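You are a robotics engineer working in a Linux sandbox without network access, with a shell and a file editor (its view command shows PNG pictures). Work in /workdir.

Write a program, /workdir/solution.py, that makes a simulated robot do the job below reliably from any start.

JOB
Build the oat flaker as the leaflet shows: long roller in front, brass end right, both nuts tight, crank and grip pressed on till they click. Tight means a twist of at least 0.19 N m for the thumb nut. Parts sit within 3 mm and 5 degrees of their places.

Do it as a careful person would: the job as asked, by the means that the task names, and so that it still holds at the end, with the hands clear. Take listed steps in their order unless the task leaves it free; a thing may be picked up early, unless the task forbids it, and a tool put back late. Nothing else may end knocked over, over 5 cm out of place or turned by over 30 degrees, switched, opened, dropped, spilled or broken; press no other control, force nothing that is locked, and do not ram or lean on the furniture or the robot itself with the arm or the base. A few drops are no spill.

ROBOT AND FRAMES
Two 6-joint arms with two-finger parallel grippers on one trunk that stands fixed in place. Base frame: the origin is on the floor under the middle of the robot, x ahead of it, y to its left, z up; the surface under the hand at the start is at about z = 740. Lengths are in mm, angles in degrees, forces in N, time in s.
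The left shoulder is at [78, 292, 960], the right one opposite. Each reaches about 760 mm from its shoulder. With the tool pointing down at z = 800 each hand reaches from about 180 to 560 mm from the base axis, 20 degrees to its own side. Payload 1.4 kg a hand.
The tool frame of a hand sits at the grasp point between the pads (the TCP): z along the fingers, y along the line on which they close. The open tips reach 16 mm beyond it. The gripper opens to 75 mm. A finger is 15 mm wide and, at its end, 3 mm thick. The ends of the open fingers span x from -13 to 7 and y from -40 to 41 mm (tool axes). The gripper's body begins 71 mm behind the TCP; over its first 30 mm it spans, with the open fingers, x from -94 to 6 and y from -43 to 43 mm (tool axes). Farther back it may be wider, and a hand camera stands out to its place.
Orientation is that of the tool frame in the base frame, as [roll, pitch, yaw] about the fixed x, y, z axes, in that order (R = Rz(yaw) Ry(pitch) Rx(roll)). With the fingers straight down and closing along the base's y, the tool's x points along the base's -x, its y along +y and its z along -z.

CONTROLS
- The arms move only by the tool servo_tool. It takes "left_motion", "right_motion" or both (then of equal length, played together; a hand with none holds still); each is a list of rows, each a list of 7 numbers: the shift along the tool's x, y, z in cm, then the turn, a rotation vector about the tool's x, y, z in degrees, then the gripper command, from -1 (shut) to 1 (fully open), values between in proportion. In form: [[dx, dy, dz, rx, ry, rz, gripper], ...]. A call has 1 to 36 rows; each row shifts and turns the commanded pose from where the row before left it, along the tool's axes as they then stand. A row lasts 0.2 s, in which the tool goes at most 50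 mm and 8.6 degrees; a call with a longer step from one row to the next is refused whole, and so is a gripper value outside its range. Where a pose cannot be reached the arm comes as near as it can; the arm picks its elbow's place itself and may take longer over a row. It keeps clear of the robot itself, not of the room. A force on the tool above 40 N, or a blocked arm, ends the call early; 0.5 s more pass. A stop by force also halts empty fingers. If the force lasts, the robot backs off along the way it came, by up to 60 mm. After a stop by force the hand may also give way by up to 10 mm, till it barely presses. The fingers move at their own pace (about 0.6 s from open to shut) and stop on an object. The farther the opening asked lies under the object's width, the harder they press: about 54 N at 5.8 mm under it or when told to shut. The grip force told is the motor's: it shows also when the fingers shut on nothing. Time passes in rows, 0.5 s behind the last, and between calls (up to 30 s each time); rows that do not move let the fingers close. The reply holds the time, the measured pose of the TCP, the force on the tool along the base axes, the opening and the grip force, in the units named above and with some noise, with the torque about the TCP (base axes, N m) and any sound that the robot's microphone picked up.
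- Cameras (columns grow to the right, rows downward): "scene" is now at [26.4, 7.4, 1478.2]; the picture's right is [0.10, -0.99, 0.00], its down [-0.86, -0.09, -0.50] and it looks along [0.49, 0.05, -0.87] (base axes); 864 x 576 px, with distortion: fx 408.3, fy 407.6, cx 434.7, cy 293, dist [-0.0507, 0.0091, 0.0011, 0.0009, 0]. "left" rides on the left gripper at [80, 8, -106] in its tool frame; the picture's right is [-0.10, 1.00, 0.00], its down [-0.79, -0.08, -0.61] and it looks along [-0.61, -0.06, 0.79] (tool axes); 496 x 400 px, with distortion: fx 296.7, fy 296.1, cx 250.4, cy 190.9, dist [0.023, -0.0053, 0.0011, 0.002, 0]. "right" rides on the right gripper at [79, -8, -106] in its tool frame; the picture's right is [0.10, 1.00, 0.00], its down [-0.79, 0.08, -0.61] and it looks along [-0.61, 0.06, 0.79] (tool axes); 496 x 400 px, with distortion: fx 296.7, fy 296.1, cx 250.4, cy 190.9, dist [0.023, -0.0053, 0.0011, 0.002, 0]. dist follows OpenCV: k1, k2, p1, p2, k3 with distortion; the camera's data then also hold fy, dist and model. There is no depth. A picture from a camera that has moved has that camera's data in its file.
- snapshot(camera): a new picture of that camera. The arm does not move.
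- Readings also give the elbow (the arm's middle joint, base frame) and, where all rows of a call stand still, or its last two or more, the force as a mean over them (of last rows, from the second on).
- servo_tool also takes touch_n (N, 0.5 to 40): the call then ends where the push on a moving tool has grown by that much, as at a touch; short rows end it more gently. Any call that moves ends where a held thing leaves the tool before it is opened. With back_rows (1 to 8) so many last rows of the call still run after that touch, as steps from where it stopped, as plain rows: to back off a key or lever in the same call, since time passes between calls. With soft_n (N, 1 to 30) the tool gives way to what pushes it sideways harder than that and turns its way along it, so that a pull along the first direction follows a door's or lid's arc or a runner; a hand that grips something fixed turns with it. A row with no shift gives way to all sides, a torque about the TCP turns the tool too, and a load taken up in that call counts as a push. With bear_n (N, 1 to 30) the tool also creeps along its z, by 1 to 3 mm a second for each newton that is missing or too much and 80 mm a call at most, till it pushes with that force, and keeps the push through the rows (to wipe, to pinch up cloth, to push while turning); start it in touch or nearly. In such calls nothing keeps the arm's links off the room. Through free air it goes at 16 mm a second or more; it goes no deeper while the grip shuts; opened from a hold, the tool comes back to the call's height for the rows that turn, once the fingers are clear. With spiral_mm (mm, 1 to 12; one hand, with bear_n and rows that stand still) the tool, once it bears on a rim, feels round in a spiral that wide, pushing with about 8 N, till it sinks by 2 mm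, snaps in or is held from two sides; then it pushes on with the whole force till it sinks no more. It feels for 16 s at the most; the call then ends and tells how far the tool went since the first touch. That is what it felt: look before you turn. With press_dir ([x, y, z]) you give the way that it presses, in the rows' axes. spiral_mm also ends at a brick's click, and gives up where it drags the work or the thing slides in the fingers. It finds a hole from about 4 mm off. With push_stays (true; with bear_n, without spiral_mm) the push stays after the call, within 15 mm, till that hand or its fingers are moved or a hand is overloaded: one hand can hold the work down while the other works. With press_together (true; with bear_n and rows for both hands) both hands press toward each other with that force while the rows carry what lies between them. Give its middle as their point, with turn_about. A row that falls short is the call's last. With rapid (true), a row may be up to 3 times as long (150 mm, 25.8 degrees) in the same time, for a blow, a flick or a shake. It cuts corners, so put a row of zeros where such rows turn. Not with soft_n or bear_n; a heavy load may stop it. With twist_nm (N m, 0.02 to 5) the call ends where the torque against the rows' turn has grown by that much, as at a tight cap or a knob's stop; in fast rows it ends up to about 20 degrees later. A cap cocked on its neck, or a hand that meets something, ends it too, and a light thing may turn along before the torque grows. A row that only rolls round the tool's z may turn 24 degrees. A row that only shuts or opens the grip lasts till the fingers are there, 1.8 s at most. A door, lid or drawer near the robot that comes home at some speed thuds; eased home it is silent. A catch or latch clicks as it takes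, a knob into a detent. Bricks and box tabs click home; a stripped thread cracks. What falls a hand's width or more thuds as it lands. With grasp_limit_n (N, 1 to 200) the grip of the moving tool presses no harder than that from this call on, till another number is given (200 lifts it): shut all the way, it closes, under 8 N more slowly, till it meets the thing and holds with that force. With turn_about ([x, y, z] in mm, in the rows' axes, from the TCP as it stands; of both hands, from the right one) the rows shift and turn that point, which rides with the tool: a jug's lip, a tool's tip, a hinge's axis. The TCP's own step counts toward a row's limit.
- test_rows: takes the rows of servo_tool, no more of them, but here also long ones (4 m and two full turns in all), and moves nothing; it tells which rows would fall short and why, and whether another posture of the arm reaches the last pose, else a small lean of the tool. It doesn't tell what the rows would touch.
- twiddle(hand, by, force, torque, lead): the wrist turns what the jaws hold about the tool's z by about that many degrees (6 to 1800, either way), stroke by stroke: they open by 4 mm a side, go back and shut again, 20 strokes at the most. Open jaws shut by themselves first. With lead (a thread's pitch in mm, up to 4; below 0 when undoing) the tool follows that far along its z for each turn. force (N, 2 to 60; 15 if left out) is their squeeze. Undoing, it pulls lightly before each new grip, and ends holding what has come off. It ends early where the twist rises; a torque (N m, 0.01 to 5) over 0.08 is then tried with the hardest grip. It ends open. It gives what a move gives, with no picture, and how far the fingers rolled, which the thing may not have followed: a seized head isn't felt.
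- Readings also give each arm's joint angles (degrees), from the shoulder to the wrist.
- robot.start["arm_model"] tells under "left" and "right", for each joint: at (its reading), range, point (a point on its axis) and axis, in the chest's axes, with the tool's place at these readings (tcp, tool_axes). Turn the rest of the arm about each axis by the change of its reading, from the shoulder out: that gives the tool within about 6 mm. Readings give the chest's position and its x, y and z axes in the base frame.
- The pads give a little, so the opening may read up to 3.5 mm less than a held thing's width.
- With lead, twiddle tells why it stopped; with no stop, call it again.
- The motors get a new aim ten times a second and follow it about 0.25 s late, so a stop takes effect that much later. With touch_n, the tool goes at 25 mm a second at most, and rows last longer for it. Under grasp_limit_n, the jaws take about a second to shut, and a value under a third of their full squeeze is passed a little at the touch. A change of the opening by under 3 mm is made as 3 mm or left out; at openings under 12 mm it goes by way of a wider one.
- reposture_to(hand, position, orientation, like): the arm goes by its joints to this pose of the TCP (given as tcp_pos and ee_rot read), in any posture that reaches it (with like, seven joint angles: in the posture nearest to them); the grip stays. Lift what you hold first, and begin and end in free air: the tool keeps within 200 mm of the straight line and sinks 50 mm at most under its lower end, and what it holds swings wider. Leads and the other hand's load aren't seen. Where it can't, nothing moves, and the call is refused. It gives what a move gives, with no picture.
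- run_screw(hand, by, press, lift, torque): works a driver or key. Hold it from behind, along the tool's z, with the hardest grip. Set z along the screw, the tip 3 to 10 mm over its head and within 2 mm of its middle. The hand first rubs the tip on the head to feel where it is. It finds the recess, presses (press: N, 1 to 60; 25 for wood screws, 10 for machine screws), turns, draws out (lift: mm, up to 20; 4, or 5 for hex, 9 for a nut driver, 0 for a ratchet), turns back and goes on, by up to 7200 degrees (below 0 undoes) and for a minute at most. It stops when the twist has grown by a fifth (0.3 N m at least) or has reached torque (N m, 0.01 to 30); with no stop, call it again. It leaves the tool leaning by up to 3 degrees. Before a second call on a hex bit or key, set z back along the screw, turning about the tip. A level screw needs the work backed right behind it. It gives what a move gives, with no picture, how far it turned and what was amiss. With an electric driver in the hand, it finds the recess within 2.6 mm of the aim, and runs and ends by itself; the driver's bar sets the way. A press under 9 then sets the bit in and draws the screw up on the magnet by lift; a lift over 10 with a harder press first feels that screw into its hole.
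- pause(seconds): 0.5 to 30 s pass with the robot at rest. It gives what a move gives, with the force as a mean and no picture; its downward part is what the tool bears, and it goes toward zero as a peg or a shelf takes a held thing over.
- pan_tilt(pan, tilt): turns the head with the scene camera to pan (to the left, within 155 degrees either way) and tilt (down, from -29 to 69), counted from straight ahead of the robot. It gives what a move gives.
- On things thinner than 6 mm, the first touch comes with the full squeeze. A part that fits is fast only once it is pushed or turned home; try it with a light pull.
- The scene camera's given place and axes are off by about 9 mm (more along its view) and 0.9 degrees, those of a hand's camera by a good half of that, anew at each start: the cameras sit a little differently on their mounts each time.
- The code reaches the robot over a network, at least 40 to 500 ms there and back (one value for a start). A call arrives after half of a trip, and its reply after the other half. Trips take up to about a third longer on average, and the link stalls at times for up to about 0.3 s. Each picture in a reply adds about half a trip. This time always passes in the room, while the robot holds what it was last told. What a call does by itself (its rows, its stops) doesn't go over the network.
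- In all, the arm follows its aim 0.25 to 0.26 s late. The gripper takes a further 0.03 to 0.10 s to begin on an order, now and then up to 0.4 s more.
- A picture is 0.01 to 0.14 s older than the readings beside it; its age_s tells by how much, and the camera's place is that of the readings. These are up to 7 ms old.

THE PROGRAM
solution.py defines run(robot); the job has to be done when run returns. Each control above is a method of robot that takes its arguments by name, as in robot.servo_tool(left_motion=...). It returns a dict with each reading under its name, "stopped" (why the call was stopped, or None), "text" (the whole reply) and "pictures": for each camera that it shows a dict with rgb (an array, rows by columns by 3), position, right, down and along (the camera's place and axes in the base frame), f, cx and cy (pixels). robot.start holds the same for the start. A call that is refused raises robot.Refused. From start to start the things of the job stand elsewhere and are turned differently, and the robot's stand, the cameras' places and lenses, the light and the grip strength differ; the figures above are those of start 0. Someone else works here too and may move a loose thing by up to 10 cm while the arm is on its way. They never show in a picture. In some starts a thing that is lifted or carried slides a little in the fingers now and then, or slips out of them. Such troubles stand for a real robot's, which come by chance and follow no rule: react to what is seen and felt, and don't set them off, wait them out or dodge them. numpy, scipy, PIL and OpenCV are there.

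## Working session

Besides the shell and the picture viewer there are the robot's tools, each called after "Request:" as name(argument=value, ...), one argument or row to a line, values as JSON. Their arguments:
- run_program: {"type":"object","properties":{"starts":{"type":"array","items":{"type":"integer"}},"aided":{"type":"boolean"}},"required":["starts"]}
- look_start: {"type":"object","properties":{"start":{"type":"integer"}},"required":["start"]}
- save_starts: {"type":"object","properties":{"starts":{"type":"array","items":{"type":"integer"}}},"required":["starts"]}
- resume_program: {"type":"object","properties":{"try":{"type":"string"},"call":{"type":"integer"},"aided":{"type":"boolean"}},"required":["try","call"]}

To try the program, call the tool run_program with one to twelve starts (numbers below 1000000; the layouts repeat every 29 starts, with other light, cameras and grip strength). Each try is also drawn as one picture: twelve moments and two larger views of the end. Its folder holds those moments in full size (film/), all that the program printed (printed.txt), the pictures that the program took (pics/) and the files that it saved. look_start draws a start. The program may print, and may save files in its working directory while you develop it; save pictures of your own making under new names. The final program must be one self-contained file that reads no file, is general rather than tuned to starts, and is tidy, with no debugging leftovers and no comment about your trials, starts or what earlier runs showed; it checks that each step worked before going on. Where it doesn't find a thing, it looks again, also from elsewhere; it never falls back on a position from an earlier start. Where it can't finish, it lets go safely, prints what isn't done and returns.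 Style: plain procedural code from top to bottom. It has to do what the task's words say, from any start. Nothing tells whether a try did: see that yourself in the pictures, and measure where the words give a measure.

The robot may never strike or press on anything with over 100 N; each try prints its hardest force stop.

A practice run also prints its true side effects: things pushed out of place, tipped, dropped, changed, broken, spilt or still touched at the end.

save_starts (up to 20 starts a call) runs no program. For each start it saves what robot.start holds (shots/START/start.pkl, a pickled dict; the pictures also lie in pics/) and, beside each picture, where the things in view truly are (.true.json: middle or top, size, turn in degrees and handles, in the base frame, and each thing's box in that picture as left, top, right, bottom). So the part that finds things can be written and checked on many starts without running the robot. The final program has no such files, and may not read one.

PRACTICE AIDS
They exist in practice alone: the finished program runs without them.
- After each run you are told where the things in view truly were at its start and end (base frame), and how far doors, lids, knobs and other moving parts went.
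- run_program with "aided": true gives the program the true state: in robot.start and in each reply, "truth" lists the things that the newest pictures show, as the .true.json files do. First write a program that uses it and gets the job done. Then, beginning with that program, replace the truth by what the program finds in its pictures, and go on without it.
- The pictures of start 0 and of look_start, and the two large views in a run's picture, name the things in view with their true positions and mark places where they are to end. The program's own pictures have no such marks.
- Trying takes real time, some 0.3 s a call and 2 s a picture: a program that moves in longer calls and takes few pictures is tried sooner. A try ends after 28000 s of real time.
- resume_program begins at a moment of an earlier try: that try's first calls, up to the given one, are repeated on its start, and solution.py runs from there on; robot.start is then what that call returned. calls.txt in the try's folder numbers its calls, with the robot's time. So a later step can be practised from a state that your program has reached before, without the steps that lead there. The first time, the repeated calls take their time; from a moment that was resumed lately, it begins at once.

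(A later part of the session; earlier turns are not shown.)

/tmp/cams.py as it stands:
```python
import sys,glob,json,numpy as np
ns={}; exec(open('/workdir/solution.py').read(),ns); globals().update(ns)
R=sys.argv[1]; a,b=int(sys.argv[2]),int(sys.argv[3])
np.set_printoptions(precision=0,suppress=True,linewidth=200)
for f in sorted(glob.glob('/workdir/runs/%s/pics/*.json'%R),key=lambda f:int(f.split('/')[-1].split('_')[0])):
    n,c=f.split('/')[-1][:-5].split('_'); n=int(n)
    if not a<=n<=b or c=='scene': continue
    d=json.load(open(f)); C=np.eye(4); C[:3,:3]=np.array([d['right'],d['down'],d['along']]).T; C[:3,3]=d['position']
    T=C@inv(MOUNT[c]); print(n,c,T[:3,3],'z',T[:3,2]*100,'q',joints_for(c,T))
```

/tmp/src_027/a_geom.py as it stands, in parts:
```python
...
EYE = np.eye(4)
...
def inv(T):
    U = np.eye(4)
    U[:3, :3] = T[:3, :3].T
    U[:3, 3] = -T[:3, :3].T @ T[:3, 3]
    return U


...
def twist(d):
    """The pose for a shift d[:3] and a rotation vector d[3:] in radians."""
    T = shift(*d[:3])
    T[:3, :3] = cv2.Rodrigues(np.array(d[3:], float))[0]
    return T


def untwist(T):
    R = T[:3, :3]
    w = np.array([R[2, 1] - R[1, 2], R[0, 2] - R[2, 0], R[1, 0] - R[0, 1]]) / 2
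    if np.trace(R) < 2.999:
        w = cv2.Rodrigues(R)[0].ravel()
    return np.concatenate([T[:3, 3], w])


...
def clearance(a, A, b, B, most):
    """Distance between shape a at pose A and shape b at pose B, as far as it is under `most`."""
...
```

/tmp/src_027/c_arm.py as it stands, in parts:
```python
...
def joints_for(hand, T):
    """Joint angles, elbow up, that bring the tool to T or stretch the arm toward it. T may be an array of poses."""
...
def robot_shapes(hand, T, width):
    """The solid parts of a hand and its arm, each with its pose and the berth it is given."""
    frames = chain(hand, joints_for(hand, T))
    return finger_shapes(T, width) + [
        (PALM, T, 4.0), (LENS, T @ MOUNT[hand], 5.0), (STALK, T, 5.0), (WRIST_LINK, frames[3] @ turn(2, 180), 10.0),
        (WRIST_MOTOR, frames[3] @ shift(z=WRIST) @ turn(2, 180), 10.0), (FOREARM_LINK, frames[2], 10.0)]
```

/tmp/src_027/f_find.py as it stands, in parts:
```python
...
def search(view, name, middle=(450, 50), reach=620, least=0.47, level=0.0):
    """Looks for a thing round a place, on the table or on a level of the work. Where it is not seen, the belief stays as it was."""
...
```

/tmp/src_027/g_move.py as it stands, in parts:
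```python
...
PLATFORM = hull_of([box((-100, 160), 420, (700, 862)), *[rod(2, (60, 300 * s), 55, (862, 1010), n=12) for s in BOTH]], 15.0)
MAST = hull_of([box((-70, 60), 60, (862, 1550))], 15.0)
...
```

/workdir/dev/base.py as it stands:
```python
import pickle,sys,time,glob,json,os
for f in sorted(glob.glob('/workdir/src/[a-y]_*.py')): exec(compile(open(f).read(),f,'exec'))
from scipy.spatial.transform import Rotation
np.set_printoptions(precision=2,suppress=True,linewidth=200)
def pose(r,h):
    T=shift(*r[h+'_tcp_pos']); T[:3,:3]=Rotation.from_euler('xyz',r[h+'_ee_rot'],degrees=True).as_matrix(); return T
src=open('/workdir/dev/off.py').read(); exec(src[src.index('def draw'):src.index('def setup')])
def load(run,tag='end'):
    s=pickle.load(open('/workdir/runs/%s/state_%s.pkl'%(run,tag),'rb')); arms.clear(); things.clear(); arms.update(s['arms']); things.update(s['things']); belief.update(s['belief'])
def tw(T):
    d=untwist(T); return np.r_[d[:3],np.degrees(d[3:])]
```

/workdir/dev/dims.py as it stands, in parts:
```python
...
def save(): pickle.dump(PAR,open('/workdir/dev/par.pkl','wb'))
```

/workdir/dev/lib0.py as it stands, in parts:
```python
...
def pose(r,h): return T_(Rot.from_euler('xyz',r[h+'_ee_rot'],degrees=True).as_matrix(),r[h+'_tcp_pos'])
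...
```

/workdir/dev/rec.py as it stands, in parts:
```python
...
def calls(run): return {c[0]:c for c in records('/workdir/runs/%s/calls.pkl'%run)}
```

```bash
cd /workdir && cat src/i_look.py; sed -n 1,60p src/d_belief.py
```

```text
# ------------------------------------------------------------------ looking

STOCK = dict(base=1, deck=1, box=1, lid=1, leaflet=1, hopper=1, long=1, short=1, rack=1, cheek=2, crank=1, keeper=2, grip=1, nut=2,
             bearing=4)
FIXTURES = ("leaflet", "rack")
LOOKOUTS = [(x, y, TABLE) for x in (330, 560) for y in (-380, -130, 120, 340, 540)]


def begin(robot):
    arms.clear()
    things.clear()
    belief.update(cov=np.zeros((0, 0)), white={}, phantoms=[], reserved=[], clicked=False)
    for hand in HANDS:
        reading, picture = reading_in(robot.start, hand), robot.start["pictures"][hand]
        arms[hand] = dict(error=ARM_USUAL.copy(), block=new_block(ARM_SPREAD), reading=reading, aim=reading, opening=75.0, holds=None,
                          span=0.0, exit=None, trail=np.zeros(6), free=np.zeros(6), given=inv(reading) @ camera_place(picture),
                          mount=find_mount(new_view(picture), hand, robot.start[hand + "_grip_width"]))
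    note_reply(robot.start)
    add_thing("scene", None)
    for kind, count in STOCK.items():
        for k in range(count):
            add_thing(kind if count == 1 else "%s %d" % (kind, k + 1), kind)


def look(robot, camera):
    reply = robot.snapshot(camera=camera)
    note_sound(reply)
    view = dict(new_view(reply["pictures"][camera]), rides=camera, mount=EYE, shades=[])
    if camera in HANDS:
        arm = arms[camera]
        note_reading(camera, camera_place(view) @ inv(arm["given"]))
        if arm["mount"] is None and arm["width"] > 70:
            arm["mount"] = find_mount(view, camera, arm["width"])
        view["mount"] = MOUNT[camera] if arm["mount"] is None else arm["mount"]
        view["shades"] = [(shape, inv(view["mount"]) @ T) for shape, T in own_shades(camera, max(arm["width"], arm["span"]))]
    for hand in set(HANDS) - {camera}:
        T = where(hand)
        links = robot_shapes(hand, T, arms[hand]["width"]) + [(UPPER_LINK, chain(hand, joints_for(hand, T))[1], 0)]
        view["shades"] += [(shape, inv(camera_of(view)) @ U) for shape, U, _ in links]
    return view


def nearest_hand(point):
    return "left" if point[1] > 0 else "right"


def look_at(robot, hand, point, far, aside=0):
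    """Takes a picture of a place with a hand's camera, from this far and, if it can, this much from the side."""
    world = surroundings(hand)
    for berth, more, swing, tilt in itertools.product((35, 20), (0, 50, 110, 180), (aside, aside / 2, 0, -25, 25), (0, 18, -15, 35, 50)):
        T = turn(2, heading(point - shoulder(hand)[:3, 3]) + swing) @ turn(1, -tilt) @ DOWN
        T[:3, 3] = point - apply(T @ MOUNT[hand], (0, 0, far + more))
        if slack(hand, T) > 4 and room(robot_shapes(hand, T, 75), world, berth) >= berth:
            travel(robot, hand, T, 75)
            return look(robot, hand)
    raise Mishap("no place to look from")


def middle_of(name):
    return apply(where(name), PARTS[things[name]["kind"]]["mid"])


def loose_things():
    return [name for name, thing in things.items() if thing["found"] and thing["parent"] is None]


def near(point, reach):
    """The known things round a place that are not in a hand."""
    return [name for name, thing in things.items() if thing["found"] and thing["parent"] not in HANDS and name != "leaflet"
            and np.linalg.norm(middle_of(name) - point) < reach + PARTS[thing["kind"]]["radius"] / 2]


def missing():
    return [name for name, thing in things.items() if thing["kind"] and not thing["found"]]


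def hunt(robot):
    """Looks from close by, all over the table and on top of the work, for the parts that the head camera does not show.
    If that is in vain, they are judged less strictly from then on."""
    for aside in (0, 40, -40):
        spots = [(*middle_of(name)[:2], TABLE) for name in missing() if things[name]["fell"]]
        for spot in np.array(spots + [(*middle_of("base")[:2], TABLE)] * bool(spots) + LOOKOUTS):
            if not set(missing()) - set(FIXTURES):
                return
            hand = nearest_hand(spot - (0, aside, 0))
            park(robot, OTHER[hand])
            try:
                view = look_at(robot, hand, spot, 300, aside)
            except Mishap:
                continue
            confirm(view, near(spot, 160))
            for name in missing():
                if name != "leaflet" and not search(view, name, spot, 200, 0.52) and things[name]["fell"]:
                    search(view, name, middle_of("base"), 95, 0.55, 137.9 if things["deck"]["placed"] else 18.7)
    belief["phantoms"].clear()
    for name in missing():
        things[name]["lenience"] = min(things[name]["lenience"] + 0.04, 0.12)


def note_bench(view):
    """Notes the bounds within which there must be table, given that it is about square to the robot: as far as things lie on it
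    and, at the sides, as far as the picture shows it unbroken."""
    feet = [P[:2] for shape, T in known_shapes(None) for P in apply(T, shape["points"]) if P[2] < TABLE + 15]
    for side in BOTH:
        ys = max(side * y for _, y in feet) + np.arange(0, 200, 4)
        lines = apply(inv(camera_of(view)), [[(x, side * y, TABLE) for y in ys] for x in range(380, 600, 10)])
        tone = look_up(cv2.blur(view["tone"], (3, 3))[None], 0, pixels(view, lines))
        whole = np.cumprod(np.linalg.norm(tone[:, 3:] - tone[:, :-3], axis=2) < 0.07, axis=1).sum(1)
        feet.append((480, side * (ys[int(np.percentile(whole, 75))] - 40)))
    normals = np.array([turn(2, side + slant)[:2, 0] for side in range(0, 360, 90) for slant in (-6, 0, 6)])
    belief.update(bench=np.c_[normals, -(np.array(feet) @ normals.T).max(0)], front=min(x for x, _ in feet))


def survey(robot):
    """Finds all things with the head camera, and ties both hands' cameras to it by way of the base."""
    note_reply(robot.pan_tilt(pan=5, tilt=60))
    for hand in HANDS:
        park(robot, hand, 75)
    put("scene", None, camera_place(robot.snapshot(camera="scene")["pictures"]["scene"]), spread((9, 9, 12), 1.0))
    view = look(robot, "scene")
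    for name in missing():
        search(view, name, least=dict(base=0.35, leaflet=0.2).get(name, 0.47))
    if not things["base"]["found"]:
        hunt(robot)
    for hand in HANDS:
        fits = 0
        for aside, far in ((0, 340), (30, 320), (-25, 380), (15, 420)):
            fits += fits < 2 and tie_in(look_at(robot, hand, apply(where("base"), (0, 0, 30)), far, aside * SIDE[hand]))
        park(robot, hand)
    hunt(robot)
    note_bench(view)


def refresh(robot):
    """Checks with the head camera that the loose things are still where they were, and finds those that are not."""
    for hand in HANDS:
        park(robot, hand)
    view, gone = look(robot, "scene"), []
    for root in set(loose_things()) - set(FIXTURES):
        name = max(members_of(root), key=lambda name: shown(view, name))
        if shown(view, name) > 0.6 * whole_length(view, PARTS[things[name]["kind"]], inv(camera_of(view)) @ where(name)):
            if judged(view, name, covers_for(view, name))["merit"] < 0.4:
                gone.append(root)
    for root in sorted(gone):
        if len(members_of(root)) > 1:
            track_loose(view, root, 8)
        else:
            search(view, root, middle_of(root), 135)
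    for name in missing():
        if name not in FIXTURES and not search(view, name, middle_of(name), 135):
            search(view, name)
    hunt(robot)


# ------------------------------------------------------------------ what is known, and how well
# One Kalman filter holds the errors of both arms, the place of the scene camera and the pose of every thing.
# An arm's errors: six joint offsets, the sag of three joints, twists at the tool and at the foot, and a
# twist that changes as the arm moves.

WANDER = spread(0.6, 0.15)
ARM_SPREAD = np.concatenate([np.radians([0.4, 0.4, 0.3, 1.9, 1.3, 1.9]), np.radians([0.4, 0.3, 0.4]), spread(1.0, 0.25),
                             spread((7.5, 1.5, 1.2), (0.25, 0.4, 0.3)), WANDER])
ARM_USUAL = np.zeros(27)
ARM_USUAL[[1, 3, 17, 19]] = np.radians(0.9), np.radians(-0.5), 1.3, np.radians(-1.0)

arms = {}
things = {}
belief = dict(cov=np.zeros((0, 0)), white={}, phantoms=[])


def new_block(sd):
    n = len(belief["cov"])
    belief["cov"] = np.pad(belief["cov"], (0, len(sd)))
    belief["cov"][n:, n:] = np.diag(sd ** 2)
    return slice(n, n + len(sd))


def add_thing(name, kind):
    things[name] = dict(kind=kind, parent=None, local=EYE, found=False, placed=False, fell=False, vouched=False, examined=False,
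                        missed=False, lingers=False, lenience=0.0, out=None, block=new_block(spread(1, 1)))


def true_pose(hand, reading):
    """Where the tool really is for a reading, and how that depends on the arm's errors."""
    error = arms[hand]["error"]
    q = joints_for(hand, reading)
    frames = chain(hand, q)
    out = np.array([np.cos(np.radians(q[0])), np.sin(np.radians(q[0])), 0]) / 1000
    weight = apply(reading, (-35, 0, -110))
    load = np.array([(weight - frames[j][:3, 3]) @ out for j in (1, 2, 3)]) * (1.6, 1.6, 1.0)
    load[0] += (frames[2][:3, 3] - frames[1][:3, 3]) @ out
    bent = chain(hand, q + np.degrees(error[:6] + np.r_[0, error[6:9] * load, 0, 0]))
    foot = shoulder(hand)
    tool = bent[-1] @ inv(frames[-1]) @ reading @ twist(error[9:15] + error[21:])
    back = inv(tool)
    joints = np.array([adjoint(back @ F)[:, 3 + axis] for F, axis in zip(bent, JOINT_AXES)]).T
    slope = np.hstack([joints, joints[:, 1:4] * load, np.eye(6), adjoint(back @ foot), np.eye(6)])
    return foot @ twist(error[15:21]) @ inv(foot) @ tool, slope


def reading_for(hand, goal):
    reading = goal
    for _ in range(4):
        reading = reading @ inv(true_pose(hand, reading)[0]) @ goal
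    return reading


def estimate(name):
    """The pose of a thing or a hand, and how it depends on all that is estimated."""
    slope = np.zeros((6, len(belief["cov"])))
    if name is None:
        return EYE, slope
```

```bash
cd /workdir && for R in 027_start178 027_start195; do echo $R; n=$(ls runs/$R/pics | sed 's/_.*//' | sort -n | tail -1); python3 /tmp/cams.py $R $((n-290)) $((n-110)) | cut -c1-100; done
```

```text
027_start178
723 right [405. -38. 899.] z [-12.  10. -99.] q [  39.   37.   59.   86.   -9. -106.]
731 right [407. -36. 899.] z [-12.  10. -99.] q [  39.   37.   59.   86.   -9. -106.]
742 right [407. -37. 898.] z [-12.  11. -99.] q [  39.   37.   60.   85.   -9. -107.]
750 right [407. -39. 900.] z [-12.  10. -99.] q [  39.   37.   60.   85.   -9. -107.]
766 right [407. -38. 931.] z [ -8.  20. -98.] q [ 38.  37.  52.  87. -12. -76.]
770 right [ 407. -135.  844.] z [ 27.  -1. -96.] q [25. 26. 90. 50.  7. 33.]
773 right [ 415. -135.  798.] z [ 26.  -1. -97.] q [24. 32. 91. 42.  7. 32.]
777 right [ 419. -138.  794.] z [ 25.  -2. -97.] q [24. 34. 90. 43.  7. 32.]
779 right [ 538. -208.  803.] z [ 24.  15. -96.] q [ 10.  51.  58.  56.  -6. -17.]
785 right [ 533. -215.  818.] z [ 25.  15. -96.] q [ 10.  48.  60.  57.  -6. -18.]
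787 right [ 336. -323.  807.] z [  2.  23. -97.] q [ -4.  14. 116.  49. -13. -87.]
789 right [ 334. -318.  785.] z [  2.  23. -97.] q [ -3.  18. 118.  44. -13. -86.]
794 right [ 334. -312.  784.] z [  1.  23. -97.] q [ -2.  18. 118.  44. -13. -85.]
796 right [ 409. -115.  854.] z [ 26.   3. -96.] q [27. 27. 86. 53.  6. 30.]
799 right [410. -94. 852.] z [ 27.   3. -96.] q [30. 29. 83. 54.  6. 32.]
801 right [408. -96. 851.] z [ 27.   2. -96.] q [30. 29. 84. 53.  6. 32.]
803 right [409. -95. 852.] z [ 27.   2. -96.] q [30. 29. 83. 54.  7. 32.]
807 right [409. -82. 853.] z [ 26.   1. -97.] q [31. 31. 80. 56.  7. 34.]
811 right [ 378. -160.  900.] z [   0.    3. -100.] q [ 27.  25.  78.  76.  -1. -36.]
814 left [376.  45. 930.] z [ 13. -49. -86.] q [-32.  19.  83.  55.  20.  10.]
817 left [373.  39. 909.] z [ 11. -49. -86.] q [-32.  21.  85.  52.  21.  10.]
821 right [ 386. -143.  845.] z [ 20.  95. -25.] q [ -2.  40. 116.  -9. -73.  59.]
824 right [ 386. -128.  841.] z [ 18.  95. -26.] q [  0.  41. 116. -13. -71.  63.]
838 right [ 385. -142.  840.] z [ 19.  95. -26.] q [ -2.  41. 116.  -8. -72.  58.]
841 right [ 376. -161.  903.] z [   0.    3. -100.] q [ 27.  25.  78.  76.  -2. -36.]
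846 left [418. 383. 839.] z [   3.   -3. -100.] q [ 20.  31.  85.  64.   2. -63.]
848 left [429. 444. 801.] z [   1.   -3. -100.] q [ 28.  41.  77.  62.   2. -63.]
851 left [433. 449. 784.] z [   2.   -3. -100.] q [ 28.  43.  77.  59.   2. -63.]
855 left [430. 446. 778.] z [   1.   -4. -100.] q [ 28.  44.  78.  58.   2. -63.]
858 left [ 380. -148.  782.] z [ 65.  -3. -76.] q [-67.  68.  40.  50. -36.  32.]
861 left [ 381. -130.  778.] z [ 65.  -3. -76.] q [-66.  64.  50.  45. -35.  32.]
863 left [ 379. -130.  780.] z [ 65.  -7. -76.] q [-66.  61.  55.  40. -34.  34.]
867 left [ 382. -111.  780.] z [ 66.  -3. -75.] q [-65.  59.  60.  39. -36.  36.]
873 right [ 378. -161.  903.] z [   0.    3. -100.] q [ 27.  25.  77.  77.  -1. -36.]
875 left [376.  47. 927.] z [ 13. -49. -86.] q [-32.  18.  84.  55.  20.  10.]
878 left [375.  38. 908.] z [ 11. -49. -86.] q [-32.  21.  85.  52.  21.  10.]
882 right [ 386. -181.  781.] z [ 19.  90. -39.] q [ -7.  47. 107.  15. -67.  17.]
885 right [ 386. -168.  783.] z [ 19.  91. -36.] q [ -5.  47. 109.   7. -68.  23.]
027_start195
714 left [411.   7. 900.] z [  8.  11. -99.] q [ -38.   41.   52.   87.   -8. -107.]
724 left [412.   8. 899.] z [  8.  11. -99.] q [ -37.   41.   52.   87.   -8. -107.]
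732 left [412.   8. 900.] z [  8.  12. -99.] q [ -37.   41.   52.   87.   -8. -107.]
744 left [410.   8. 934.] z [ 12.  10. -99.] q [-38.  41.  45.  92.  -9. -95.]
748 left [ 258. -126.  848.] z [  3. -28. -96.] q [-65.  43.  61.  60.   5.  22.]
751 left [ 260. -139.  799.] z [  2. -29. -96.] q [-65.  49.  62.  53.   6.  22.]
756 left [ 261. -143.  798.] z [  1. -28. -96.] q [-65.  51.  58.  56.   6.  21.]
759 left [465. 228. 801.] z [ 26. -14. -96.] q [-10.  35.  87.  42.   5.  17.]
764 left [452. 244. 838.] z [ 26. -12. -96.] q [-8. 28. 88. 48.  4. 18.]
767 right [ 283. -231.  804.] z [  6. -17. -98.] q [ 14.   8. 125.  46.  10.  72.]
769 right [ 294. -235.  784.] z [ 10. -16. -98.] q [ 13.  12. 126.  38.  10.  70.]
774 right [ 294. -238.  782.] z [  8. -16. -98.] q [ 12.  13. 126.  38.  10.  70.]
776 right [408. -68. 854.] z [ 23.  -1. -97.] q [33. 34. 75. 60.  8. 37.]
779 right [408. -47. 849.] z [ 23.  -1. -97.] q [36. 37. 70. 62.  8. 38.]
781 right [410. -50. 852.] z [ 23.  -1. -97.] q [35. 37. 70. 62.  8. 38.]
783 right [409. -49. 850.] z [ 23.  -2. -97.] q [35. 37. 70. 62.  8. 38.]
785 right [408. -49. 853.] z [ 23.  -2. -97.] q [35. 37. 70. 63.  8. 39.]
790 right [411. -35. 852.] z [ 23.  -2. -97.] q [37. 40. 66. 65.  9. 40.]
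794 right [ 390. -109.  900.] z [  -1.    2. -100.] q [ 34.  33.  65.  81.  -1. -39.]
796 left [383.  98. 927.] z [ 16. -45. -88.] q [-25.  15.  87.  57.  20.  12.]
799 left [381.  90. 910.] z [ 15. -46. -88.] q [-26.  17.  90.  53.  20.  12.]
803 right [390. -90. 845.] z [ 23.  94. -25.] q [  7.  43. 120. -36. -65.  78.]
806 right [387. -75. 837.] z [ 22.  95. -24.] q [  9.  45. 120. -42. -64.  82.]
822 right [387. -89. 840.] z [ 23.  94. -24.] q [  7.  44. 121. -39. -65.  80.]
825 right [ 389. -110.  905.] z [  -1.    3. -100.] q [ 33.  33.  66.  82.  -2. -39.]
830 left [287. 552. 840.] z [   2.    5. -100.] q [41. 24. 95. 58. -2. 61.]
832 left [334. 525. 798.] z [ 22.  -9. -97.] q [  53.   27.  106.   43.   14. -100.]
835 left [340. 528. 784.] z [ 23.  -9. -97.] q [  52.   30.  106.   39.   14. -101.]
841 left [348. 522. 784.] z [ 23.  -9. -97.] q [  50.   30.  106.   39.   14. -103.]
844 left [ 371. -104.  790.] z [ 74.  17. -65.] q [-68.  68.  43.  58. -49.  22.]
847 left [375. -85. 787.] z [ 72.  19. -66.] q [-66.  65.  50.  55. -48.  22.]
851 left [379. -65. 787.] z [ 71.  24. -66.] q [-65.  65.  52.  57. -48.  22.]
857 right [ 385. -112.  903.] z [  -3.    2. -100.] q [ 33.  33.  66.  82.  -2. -39.]
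859 left [381.  97. 933.] z [ 17. -46. -87.] q [-25.  14.  88.  56.  20.  12.]
862 left [380.  90. 909.] z [ 15. -46. -87.] q [-26.  16.  90.  52.  20.  12.]
866 right [ 388. -126.  783.] z [ 24.  89. -38.] q [  2.  46. 116. -17. -62.  40.]
869 right [ 388. -114.  779.] z [ 22.  91. -36.] q [  4.  48. 115. -22. -63.  44.]
886 right [ 387. -127.  778.] z [ 23.  90. -38.] q [  2.  47. 115. -17. -63.  40.]
889 right [ 387. -108.  902.] z [  -2.    3. -100.] q [ 34.  33.  65.  82.  -2. -39.]
890 right [ 387. -108.  902.] z [  -2.    3. -100.] q [ 34.  33.  65.  82.  -2. -39.]
```

```bash
cd /workdir && ls runs/027_start175/film && cat > dev/ends.py <<'E'
import sys,glob
from PIL import Image,ImageDraw
fs=sorted(glob.glob('/workdir/runs/%s_start*'%sys.argv[1]))
W=Image.new('RGB',(4*400,((len(fs)+3)//4)*400))
for k,d in enumerate(fs):
    f=sorted(x for x in glob.glob(d+'/film/*') if x.endswith(('.png','.jpg')))
    f=[x for x in f if 'scene' in x] or f
    im=Image.open(f[-1]).convert('RGB'); w,h=im.size
    c=im.crop((int(w*.40),int(h*.27),int(w*.40+h*.36),int(h*.63))).resize((400,400),Image.LANCZOS)
    ImageDraw.Draw(c).text((4,4),d.split('/')[-1]+' '+f[-1].split('/')[-1],fill=(255,255,0)); W.paste(c,(k%4*400,k//4*400))
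W.save('/tmp/m.png')
E
python3 dev/ends.py 027
```

```text
00_0s.png
01_86s.png
02_242s.png
03_425s.png
04_627s.png
05_866s.png
06_1058s.png
07_1571s.png
08_1799s.png
09_2030s.png
10_2456s.png
11_2701s.png
```

View /tmp/m.png

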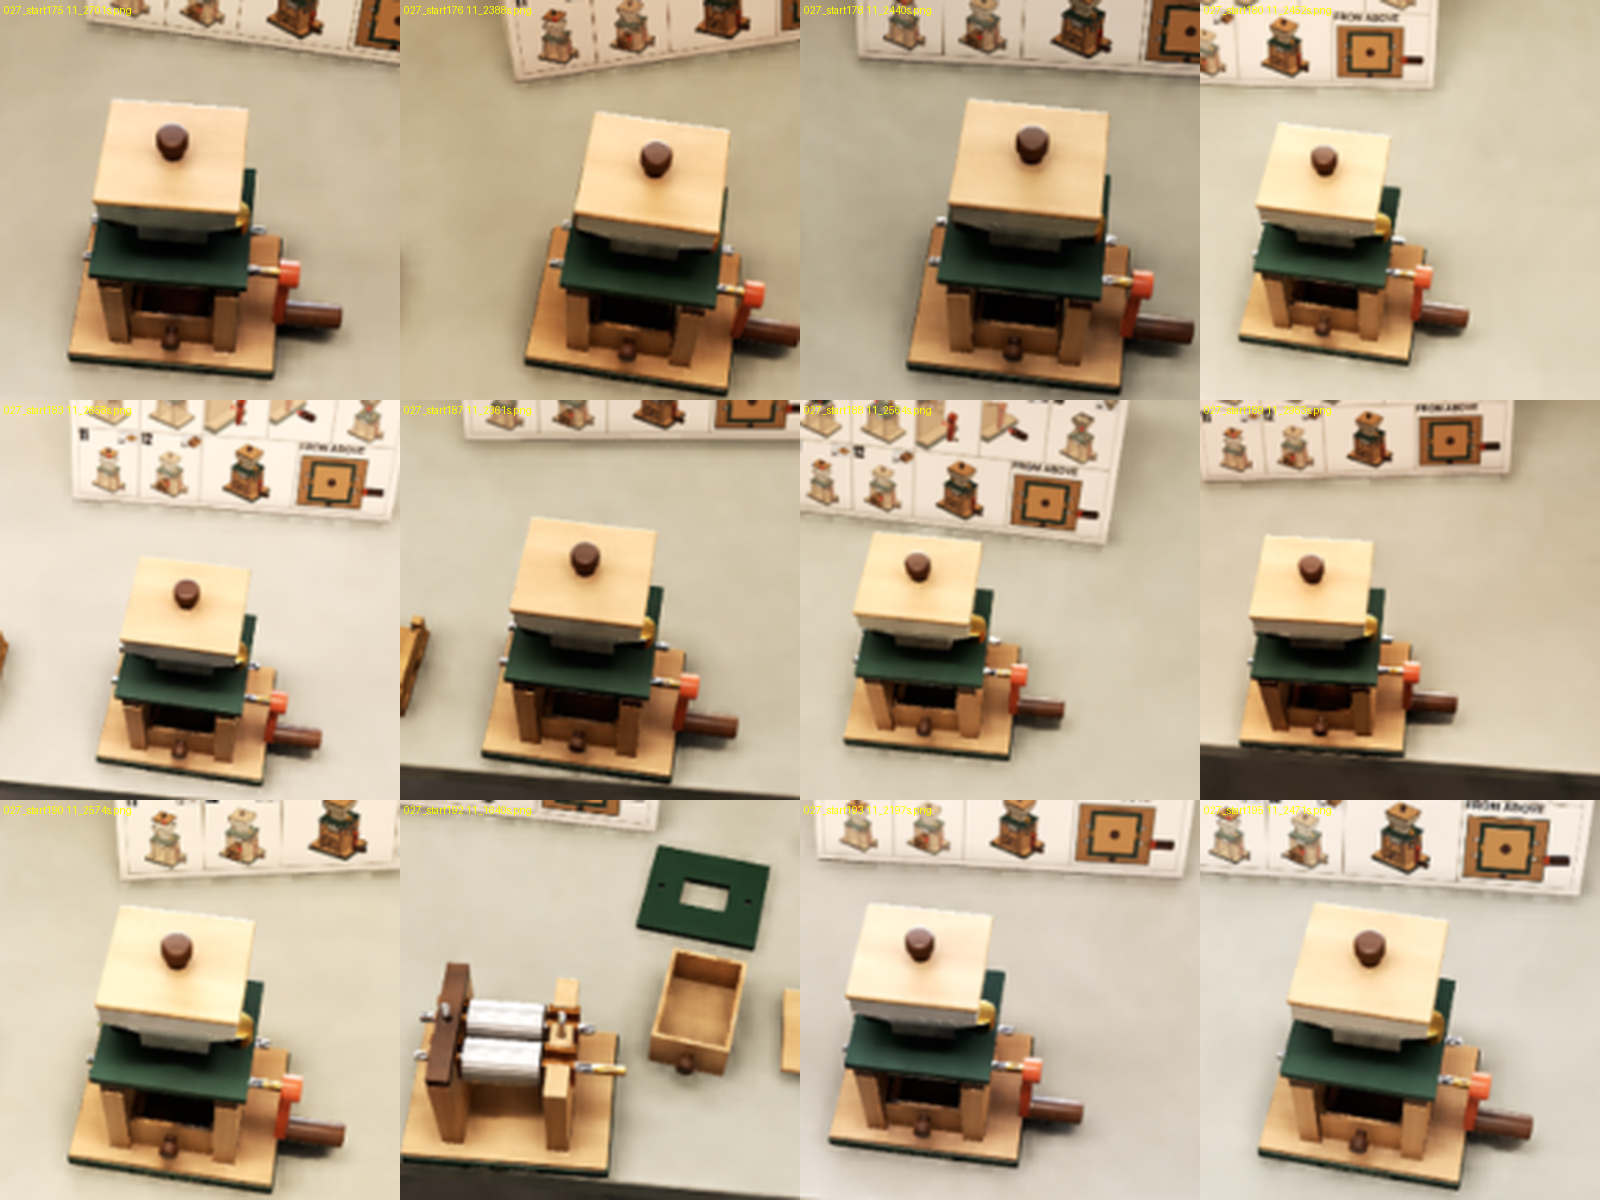

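```bash
cd /workdir && for R in 027_start183 027_start189; do echo $R; n=$(ls runs/$R/pics | sed 's/_.*//' | sort -n | tail -1); ls runs/$R/pics | grep scene.png | sort -n | tail -3 | tr '\n' ' '; echo; python3 /tmp/cams.py $R $((n-125)) $((n)) | cut -c1-100; done
```

```text
027_start183
987_scene.png 1018_scene.png 1070_scene.png 
955 right [ 360. -136.  902.] z [  -5.   -0. -100.] q [ 33.  27.  76.  80.  -2. -40.]
956 right [ 360. -136.  902.] z [  -5.   -0. -100.] q [ 33.  27.  76.  80.  -2. -40.]
961 right [ 633. -342.  855.] z [ 63. -23. -74.] q [-1. 46. 62. 31. 13. 12.]
964 right [ 645. -343.  838.] z [ 63. -24. -74.] q [-1. 51. 58. 31. 13. 11.]
970 right [ 663. -353.  849.] z [ 63. -25. -74.] q [-2. 55. 48. 37. 13. 11.]
972 right [431.  22. 993.] z [  2.  69. -72.] q [ 33.  30.  55.  66. -35. -46.]
974 left [269. 140. 956.] z [ 45. -34. -82.] q [-37. -24. 119.  50.  -0.  -1.]
978 right [431.  27. 968.] z [ -2.  71. -71.] q [ 33.  32.  59.  62. -37. -46.]
982 right [431.  27. 958.] z [ -1.  71. -71.] q [ 33.  32.  61.  60. -37. -46.]
985 right [430.  -2. 988.] z [ -1.  71. -71.] q [ 29.  28.  59.  67. -38. -49.]
989 right [ 502. -356.  818.] z [ 36.  35. -86.] q [-12.  36.  83.  44. -25. -52.]
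992 right [ 500. -350.  788.] z [ 33.  36. -87.] q [-11.  40.  83.  41. -25. -52.]
998 right [ 514. -340.  791.] z [ 32.  35. -88.] q [-10.  42.  79.  43. -24. -50.]
1000 right [ 384.   27. 1015.] z [ 41.  20. -89.] q [47. 30. 46. 79.  9. 15.]
1003 right [387.  27. 989.] z [ 39.  20. -90.] q [47. 30. 52. 74.  9. 16.]
1005 right [388.  28. 993.] z [ 40.  20. -89.] q [47. 30. 51. 74.  9. 16.]
1007 right [387.  27. 989.] z [ 40.  19. -90.] q [47. 30. 52. 74.  9. 16.]
1009 right [386.  28. 988.] z [ 39.  19. -90.] q [47. 30. 52. 74.  9. 16.]
1013 right [387.  29. 979.] z [ 41.  20. -89.] q [47. 29. 56. 70.  9. 16.]
1016 right [ 368.   19. 1018.] z [ 41.  20. -89.] q [48. 25. 53. 77. 10. 16.]
1020 right [ 499. -205.  832.] z [ 47.   1. -88.] q [13. 31. 88. 34.  6.  8.]
1023 right [ 515. -203.  787.] z [ 45.   2. -89.] q [13. 40. 84. 30.  5.  8.]
1029 right [ 527. -205.  789.] z [ 45.   1. -89.] q [12. 42. 80. 32.  5.  8.]
1031 right [ 454. -390.  793.] z [ 40.  28. -87.] q [-18.  31.  97.  33. -23. -47.]
1036 right [ 427. -408.  823.] z [ 40.  29. -87.] q [-22.  24. 100.  39. -25. -52.]
1038 right [ 470. -328.  837.] z [  9. -20. -98.] q [-4. 37. 74. 63. 11. 52.]
1040 right [ 472. -330.  810.] z [  7. -21. -98.] q [-4. 40. 75. 60. 12. 52.]
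1044 right [ 474. -337.  808.] z [  6. -21. -98.] q [-5. 41. 73. 61. 12. 51.]
1047 right [216.  39. 820.] z [ -3.  22. -97.] q [ 65.  29.  91.  49.  -7. -23.]
1048 right [216.  39. 820.] z [ -3.  22. -97.] q [ 65.  29.  91.  49.  -7. -23.]
1050 right [217.  40. 814.] z [ -3.  22. -97.] q [ 65.  30.  91.  48.  -7. -23.]
1053 right [234.  38. 813.] z [ -4.  22. -97.] q [ 62.  31.  89.  49.  -8. -26.]
1055 right [235.  40. 816.] z [ -3.  23. -97.] q [ 62.  31.  89.  49.  -8. -26.]
1061 right [284.  38. 817.] z [ -4.  23. -97.] q [ 56.  36.  81.  54. -10. -32.]
1065 right [283.  26. 853.] z [ -4.  24. -97.] q [ 55.  31.  80.  59. -10. -33.]
1072 left [234.  49. 800.] z [ 15.  -1. -99.] q [-63.  24. 106.  45.  -7.  31.]
1078 left [242.  50. 849.] z [ 20.  -1. -98.] q [-64.  18. 102.  54. -10.  31.]
027_start189
1040_scene.png 1064_scene.png 1096_scene.png 
1010 right [ 594. -149.  878.] z [ 54.   0. -84.] q [17. 48. 50. 51.  9. 14.]
1013 right [ 608. -145.  858.] z [ 55.   0. -84.] q [17. 52. 46. 50.  9. 14.]
1018 right [ 621. -146.  863.] z [ 55.   0. -84.] q [17. 56. 38. 54.  9. 13.]
1020 right [ 367.  100. 1004.] z [  6.  50. -86.] q [ 50.  40.  33.  81. -16. -35.]
1023 right [368. 102. 979.] z [  5.  50. -86.] q [ 50.  39.  41.  74. -17. -35.]
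1025 left [327. 238. 882.] z [ 40. -63. -67.] q [  5. -12. 132.  32.  41.  49.]
1028 right [368. 102. 976.] z [  6.  51. -86.] q [ 50.  38.  43.  73. -17. -34.]
1032 right [369. 103. 969.] z [  5.  49. -87.] q [ 50.  40.  41.  74. -16. -34.]
1034 left [327. 238. 875.] z [ 40. -63. -67.] q [  5. -11. 133.  30.  41.  49.]
1038 right [ 371.   83. 1011.] z [  5.  50. -86.] q [ 48.  38.  35.  82. -17. -36.]
1042 right [ 475. -299.  818.] z [ 67. -35. -66.] q [  8.  21. 118.  -2.  25.  27.]
1045 right [ 483. -308.  797.] z [ 65. -35. -67.] q [  6.  27. 116.  -5.  25.  26.]
1050 right [ 500. -317.  802.] z [ 65. -36. -67.] q [  4.  28. 111.  -2.  24.  25.]
1052 right [ 405.   99. 1025.] z [ 65.  36. -67.] q [53. 26. 58. 50. 18. 19.]
1055 right [ 405.  105. 1004.] z [ 65.  36. -67.] q [54. 27. 62. 46. 18. 19.]
1059 right [406. 106. 994.] z [ 65.  36. -66.] q [54. 27. 65. 43. 18. 19.]
1062 right [ 382.   91. 1030.] z [ 66.  38. -65.] q [55. 20. 67. 46. 19. 20.]
1066 left [494. 300. 874.] z [ 22.  44. -87.] q [-16.  32.  85.  57. -28. 109.]
1069 left [501. 314. 809.] z [ 21.  44. -87.] q [-13.  40.  88.  45. -29. 111.]
1074 left [505. 319. 812.] z [ 21.  44. -87.] q [-12.  40.  88.  45. -28. 113.]
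1077 left [249.  96. 829.] z [ -2.  53. -85.] q [-60.  44.  79.  86. -14.  28.]
1078 left [249.  96. 829.] z [ -2.  53. -85.] q [-60.  44.  79.  86. -14.  28.]
1080 left [245.  97. 824.] z [ -2.  54. -84.] q [-61.  45.  79.  85. -14.  28.]
1083 left [254.  98. 824.] z [ -5.  54. -84.] q [-59.  46.  77.  87. -14.  30.]
1089 left [443. 303. 825.] z [ -5. -51. -86.] q [ 18.  46.  74.  73.  28. -67.]
1094 left [442. 321. 830.] z [ -6. -53. -85.] q [ 20.  48.  70.  78.  28. -64.]
1098 left [442. 316. 842.] z [ -5. -27. -96.] q [ 15.  39.  76.  73.  14. -72.]
1101 left [440. 306. 813.] z [ -6. -28. -96.] q [ 14.  41.  79.  68.  15. -74.]
1105 left [441. 301. 810.] z [ -7. -27. -96.] q [ 13.  41.  79.  67.  14. -75.]
1108 left [243. 104. 824.] z [ -3.  29. -96.] q [-57.  31.  94.  70.  -8.  35.]
1109 left [243. 104. 824.] z [ -3.  29. -96.] q [-57.  31.  94.  70.  -8.  35.]
1111 left [242. 102. 823.] z [ -2.  29. -96.] q [-57.  31.  94.  70.  -8.  34.]
1114 left [259. 101. 819.] z [ -3.  30. -95.] q [-55.  34.  91.  71.  -8.  36.]
1116 left [259. 102. 819.] z [ -3.  30. -95.] q [-55.  34.  91.  71.  -8.  36.]
1123 left [309. 101. 821.] z [ -4.  30. -95.] q [-49.  39.  81.  74. -10.  42.]
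1127 left [311.  90. 858.] z [ -3.  31. -95.] q [-50.  38.  75.  83. -10.  41.]
1129 left [266. 105. 807.] z [ 14.   5. -99.] q [-54.  20. 110.  47.  -8.  39.]
1135 left [273. 104. 847.] z [ 18.   4. -98.] q [-54.  15. 107.  54. -10.  39.]
```

```bash
cd /workdir && grep -h "out of reach" runs/026_start150/log.txt runs/026_start152/log.txt runs/024_start98/log.txt runs/022_start33/log.txt | cut -c1-700; cat dev/fake.py | head -120
```

```text
1031  2524 CALL servo_tool {} | left hand out of reach, approached as far as the arm can: row 28 (row 28: the arm would meet the robot's body; short by 3.0 mm and 0.0 degrees) left joints allow a turn about the tool's z of: [20.0, -160.0]
1031  2524 MISHAP a pose was out of reach
1013  2639  CALL servo_tool {} | right hand out of reach, approached as far as the arm can: row 23 (row 23: the arm would meet the robot's body; short by 7.0 mm and 1.0 degrees) right joints allow a turn about the tool's z of: [160.0, 0.0]
1013  2639 MISHAP a pose was out of reach
1091  2850 CALL servo_tool {} | left hand out of reach, approached as far as the arm can: row 29 (row 29: the arm would meet the robot's body; short by 4.0 mm and 0.0 degrees) left joints allow a turn about the tool's z of: [30.0, -150.0]
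1091  2850 MISHAP a pose was out of reach
 925  2353 CALL servo_tool {} | left hand out of reach, approached as far as the arm can: row 28 (row 28: the arm would meet the robot's body; short by 8.0 mm and 0.0 degrees) left joints allow a turn about the tool's z of: [30.0, -160.0]
 925  2353 MISHAP a pose was out of reach
 271   747    CALL servo_tool {} | right hand out of reach, approached as far as the arm can: row 5 (row 5: joint 4 at its end (1 is at the shoulder); short by 7.0 mm and 1.0 degrees) right joints allow a turn about the tool's z of: [0.0, -10.0]
 271   747 MISHAP a pose was out of reach
 272   748  CALL servo_tool {} | right hand out of reach, approached as far as the arm can: row 2 (row 2: joint 4 at its end (1 is at the shoulder); short by 6.0 mm and 1.0 degrees) right joints allow a turn about the tool's z of: [0.0, -10.0]
# offline dry run of the planning: kinematic robot, no pictures.  fake.py layouts...
exec(open('/workdir/dev/base.py').read())
import traceback
sys.path.insert(0,'/workdir/dev'); from lay import layout
KIND={'flaker base':'base','flaker cheek':'cheek','bearing keeper':'keeper','bronze bearing':'bearing','short roller':'short','long roller':'long','flaker deck':'deck','flaker hopper':'hopper','flaker hopper lid':'lid','flake box':'box','thumb nut':'nut'}
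OUT=[]
def setup(s):
    arms.clear(); things.clear(); belief.update(cov=np.zeros((0,0)),white={},phantoms=[],reserved=[],clicked=False)
    f='/workdir/dev/states/%d.pkl'%s
    for h in HANDS:
        arms[h]=dict(error=ARM_USUAL.copy(),block=new_block(ARM_SPREAD),reading=PARKED[h],aim=PARKED[h],opening=75.,width=75.,holds=None,span=0.,exit=None,trail=np.zeros(6),free=np.zeros(6),force=np.zeros(3),torque=np.zeros(3)); note_reading(h,PARKED[h])
    add_thing('scene',None)
    for kind,count in STOCK.items():
        for k in range(count): add_thing(kind if count==1 else '%s %d'%(kind,k+1),kind)
    def place(kind,T):
        n=[n for n in missing() if things[n]['kind']==kind]
        if n: lay(n[0],T,.5,.5); things[n[0]]['found']=True
    if os.path.exists(f):
        for n,t in pickle.load(open(f,'rb'))['things'].items():
            if t['found']: place(t['kind'],t['local'])
    else:
        for x in layout(s):
            k=KIND.get(x['name'])
            if k:
                T=turn(2,x['yaw']+(90 if k in('long','short') else 0))@PARTS[k]['rests'][0]; c=apply(T,PARTS[k]['mid']); place(k,shift(x['centre'][0]-c[0],x['centre'][1]-c[1],TABLE)@T)
        m=(middle_of('short')+apply(where('long'),(0,0,0)))/2; place('rack',shift(m[0],m[1],TABLE)@turn(2,heading(where('short')[:3,0])))
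        b=where('base')[:3,3]; place('leaflet',shift(b[0]+180,b[1],TABLE)@turn(2,-90))
        rng=np.random.default_rng(s)
        for n in missing():
            k=things[n]['kind']
            if k:
                for _ in range(999):
                    T=shift(rng.uniform(320,480),rng.uniform(-350,100),TABLE)@turn(2,rng.uniform(0,360))@PARTS[k]['rests'][rng.integers(PARTS[k]['usual']) if k=='grip' else 0]
                    if all(clearance(PARTS[k],T,o,U,30)>=30 for o,U in known_shapes(n)): place(k,T); break
    note_bench()
def play(robot,paths,**kw):
    for h,p in paths.items():
        T=p[-1].copy(); u,_,v=np.linalg.svd(T[:3,:3]); T[:3,:3]=u@v; arms[h]['aim']=T; note_reading(h,T); arms[h]['width']=max(arms[h]['opening'],arms[h]['span'],5.7)
    return dict(text='',stopped=None)
look=lambda *a:dict(rides=None,mount=EYE)
track_loose=track_held=inspect=is_in_place=lambda *a,**k:True
confirm=lambda *a:None
def refresh(robot):
    for h in HANDS: park(robot,h)
def find_among(view,name,host,poses,sd,least=0):
    put(name,host,poses[0]@turn(0,4.5 if name=='crank' and 'HS' not in OUT else 0),spread(.3,.3)); return True
_rf=reach_for
def reach_for(robot,name,hold,grasp):
    if name=='base' and things['grip']['parent']: OUT.append('HS'); OUT.append(hold['hand'][0]+str(int(hold['opening'])))
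    _rf(robot,name,hold,grasp)
settle=lambda robot,hand,goal,*a,**k: glide(robot,hand,goal)
def insert(robot,fit):
    travel(robot,fit['hand'],tool_over(fit,fit['gates'][0]+22)); glide(robot,fit['hand'],tool_over(fit,5 if things[fit['name']]['kind']=='nut' else 0)); T=where(fit['hand'])
    OUT.append('%s%d'%(fit['hand'][0],np.degrees(np.arccos(min(1,-T[2,2]))))); belief['clicked']=False
_take,_aside,_slide,_so=take,move_aside,plan_slide,set_opening
W={}
def take(robot,name,hold,out,*a):
    if a: OUT.append('H')
    W[hold['hand']]=grasps_of(PARTS[things[name]['kind']])['width'][hold['g']]; _take(robot,name,hold,out,*a); W.clear()
def set_opening(robot,hand,o,*a):
    _so(robot,hand,o,*a)
    if o==0 and hand in W: arms[hand]['width']=W[hand]
_sd=set_down
def set_down(robot,name,hold): OUT.append('~'+name[:4]+'%d'%grasps_of(PARTS[things[name]['kind']])['fault'][hold['g']]); _sd(robot,name,hold)
def plan_slide(path,*a):
    g,c=_slide(path,*a); OUT.append('S%d/%d(%s)'%(c,len(path),','.join("%d@%d"%(x["height"],np.degrees(np.arccos(-x["axes"][2,2]))) for x in g))); return g,c
if os.path.exists('/workdir/dev/fake2.py'): exec(open('/workdir/dev/fake2.py').read())
def keep(f): pickle.dump(dict(arms=arms,things=things,belief=belief),open(f,'wb'))
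def back(s,k):
    S=pickle.load(open('/tmp/fk/%d_%d.pkl'%(s,k),'rb')); arms.clear(); things.clear(); arms.update(S['arms']); things.update(S['things']); belief.update(S['belief'])
os.makedirs('/tmp/fk',exist_ok=True)
if __name__=='__main__':
  for s in map(int,sys.argv[1:]):
    setup(s); OUT.clear(); t0=time.time(); worst=0; first=int(os.environ.get('F',0))
    if first:
        if not os.path.exists('/tmp/fk/%d_%d.pkl'%(s,first)): continue
        back(s,first)
    for k,(label,step,*d) in list(enumerate(STEPS))[first:int(os.environ.get('N',99))]:
        t1=time.time(); keep('/tmp/fk/%d_%d.pkl'%(s,k))
        try: refresh(None); step(None,*d); worst=max(worst,time.time()-t1)
        except Mishap as e: OUT.append('\n   FAIL %d %s: %s'%(k,label,e)); keep('/tmp/fk/%d_99.pkl'%s); break
    print(s,'%.0fs/%.0f'%(time.time()-t0,worst),' '.join(OUT),flush=True)
```

```bash
cd /workdir && export OMP_NUM_THREADS=1 OPENBLAS_NUM_THREADS=1 && cat dev/rec.py | head -40; cat > /tmp/o2.py <<'E'
exec(open('/workdir/dev/rec.py').read())
import re
np.set_printoptions(precision=1,suppress=True,linewidth=200)
for run,c,h in [('026_start156',143,'left'),('026_start152',1013,'right'),('026_start150',1031,'left'),('026_start152',1091,'left'),('024_start98',925,'left'),('021_start17',179,'left'),('021_start17',184,'left'),('020_start6',1050,'left')]:
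    C=calls(run); k=c-1
    while k not in C or h+'_tcp_pos' not in C[k][3]: k-=1
    T=pose(C[k][3],h); rows=C[c][2][h+'_motion']; P=[]
    for r in rows: T=T@twist(np.r_[np.array(r[:3])*10,np.radians(r[3:6])]); P.append(T)
    txt=re.search(r'can: (.*?\))',C[c][3]['text']).group(1); n=int(re.search(r'\(row (\d+)',txt).group(1))
    print(run,len(rows),txt,'| end off',untwist(inv(T)@pose(C[c][3],h))*[1,1,1,57,57,57])
    U=P[n-1]; print('   at',U[:3,3],joints_for(h,U),[(round(clearance(PLATFORM,EYE,s,V,80)),round(clearance(MAST,EYE,s,V,200))) for s,V,b in robot_shapes(h,U,75)])
E
python3 /tmp/o2.py
```

```text
exec(open('/workdir/dev/base.py').read())
log=lambda *a:None
def records(f):
    out=[]
    with open(f,'rb') as h:
        while True:
            try: out.append(pickle.load(h))
            except Exception: return out
def looks(run): return {r['call']:r for r in records('/workdir/runs/%s/looks.pkl'%run)}
def calls(run): return {c[0]:c for c in records('/workdir/runs/%s/calls.pkl'%run)}
026_start156 36 row 34 (row 34: the arm would meet the robot's body; short by 23.0 mm and 4.0 degrees) | end off [ 83.4 -38.7 -38.9  10.9  14.6  -8.5]
   at [ 102.1  -71.4 1547.1] [-84.6  16.4  51.9 -65.3   8.1  44.3] [(80, 3), (80, -26), (80, -35), (80, 82), (80, 34), (80, -16), (80, -10), (80, -8)]
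026_start152 36 row 23 (row 23: the arm would meet the robot's body; short by 7.0 mm and 1.0 degrees) | end off [146.2  12.6  32.1   2.2  24.6  -7.9]
   at [ 162.    29.  1502.2] [ 83.   -8.3  40.   35.7   8.8 -55. ] [(80, -26), (80, 18), (80, -24), (80, 91), (80, 40), (80, 56), (80, 16), (80, 73)]
026_start150 30 row 28 (row 28: the arm would meet the robot's body; short by 3.0 mm and 0.0 degrees) | end off [  2.3   2.3 -11.5   0.   -0.2  -0.4]
   at [244.4  94.7 811.5] [-61.7  13.4 120.   36.1 -15.3  30.1] [(80, 159), (1, 61), (15, 73), (44, 122), (45, 93), (80, 69), (59, 79), (80, 60)]
026_start152 32 row 29 (row 29: the arm would meet the robot's body; short by 4.0 mm and 0.0 degrees) | end off [  9.3   4.3 -30.4   0.1  -0.2  -0.1]
   at [238.8  45.6 823.9] [-66.6  19.7 107.4  44.5 -15.3  26.7] [(80, 153), (-1, 60), (14, 80), (47, 111), (52, 97), (80, 55), (73, 64), (80, 49)]
024_start98 31 row 28 (row 28: the arm would meet the robot's body; short by 8.0 mm and 0.0 degrees) | end off [  7.6   3.1 -33.2  -0.1  -0.2  -0.5]
   at [239.1  71.6 821.5] [-63.7  16.1 112.7  43.2 -13.   30.4] [(80, 157), (-1, 56), (13, 81), (51, 118), (55, 100), (80, 66), (72, 71), (80, 57)]
021_start17 19 row 16 (row 16: the arm would meet the robot's body; short by 16.0 mm and 2.0 degrees) | end off [-13.7  22.7  14.4  -4.1   2.5   1.1]
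   at [311.2  52.1 845.7] [-59.4   8.2 137.3 -15.  -40.9 -34.3] [(80, 144), (53, 135), (52, 65), (-13, 73), (-1, 91), (69, 61), (46, 87), (69, 67)]
021_start17 19 row 16 (row 16: the arm would meet the robot's body; short by 18.0 mm and 3.0 degrees) | end off [-10.8  21.4  16.1  -3.9   2.6   1.3]
   at [312.2  51.3 849.7] [-59.5   7.6 137.2 -14.9 -41.3 -34.4] [(80, 144), (55, 135), (54, 66), (-12, 74), (0, 92), (71, 61), (49, 87), (70, 66)]
020_start6 8 row 7 (row 7: the arm would meet the robot's body; short by 8.0 mm and 2.0 degrees) | end off [-3.9 -9.2 -0.9 -0.  -0.4  2.8]
   at [223.7 338.8 869.6] [ 13.4 -10.2 125.6  62.    0.5   1.7] [(42, 200), (57, 200), (71, 200), (-3, 200), (21, 200), (80, 200), (80, 200), (80, 171)]
```

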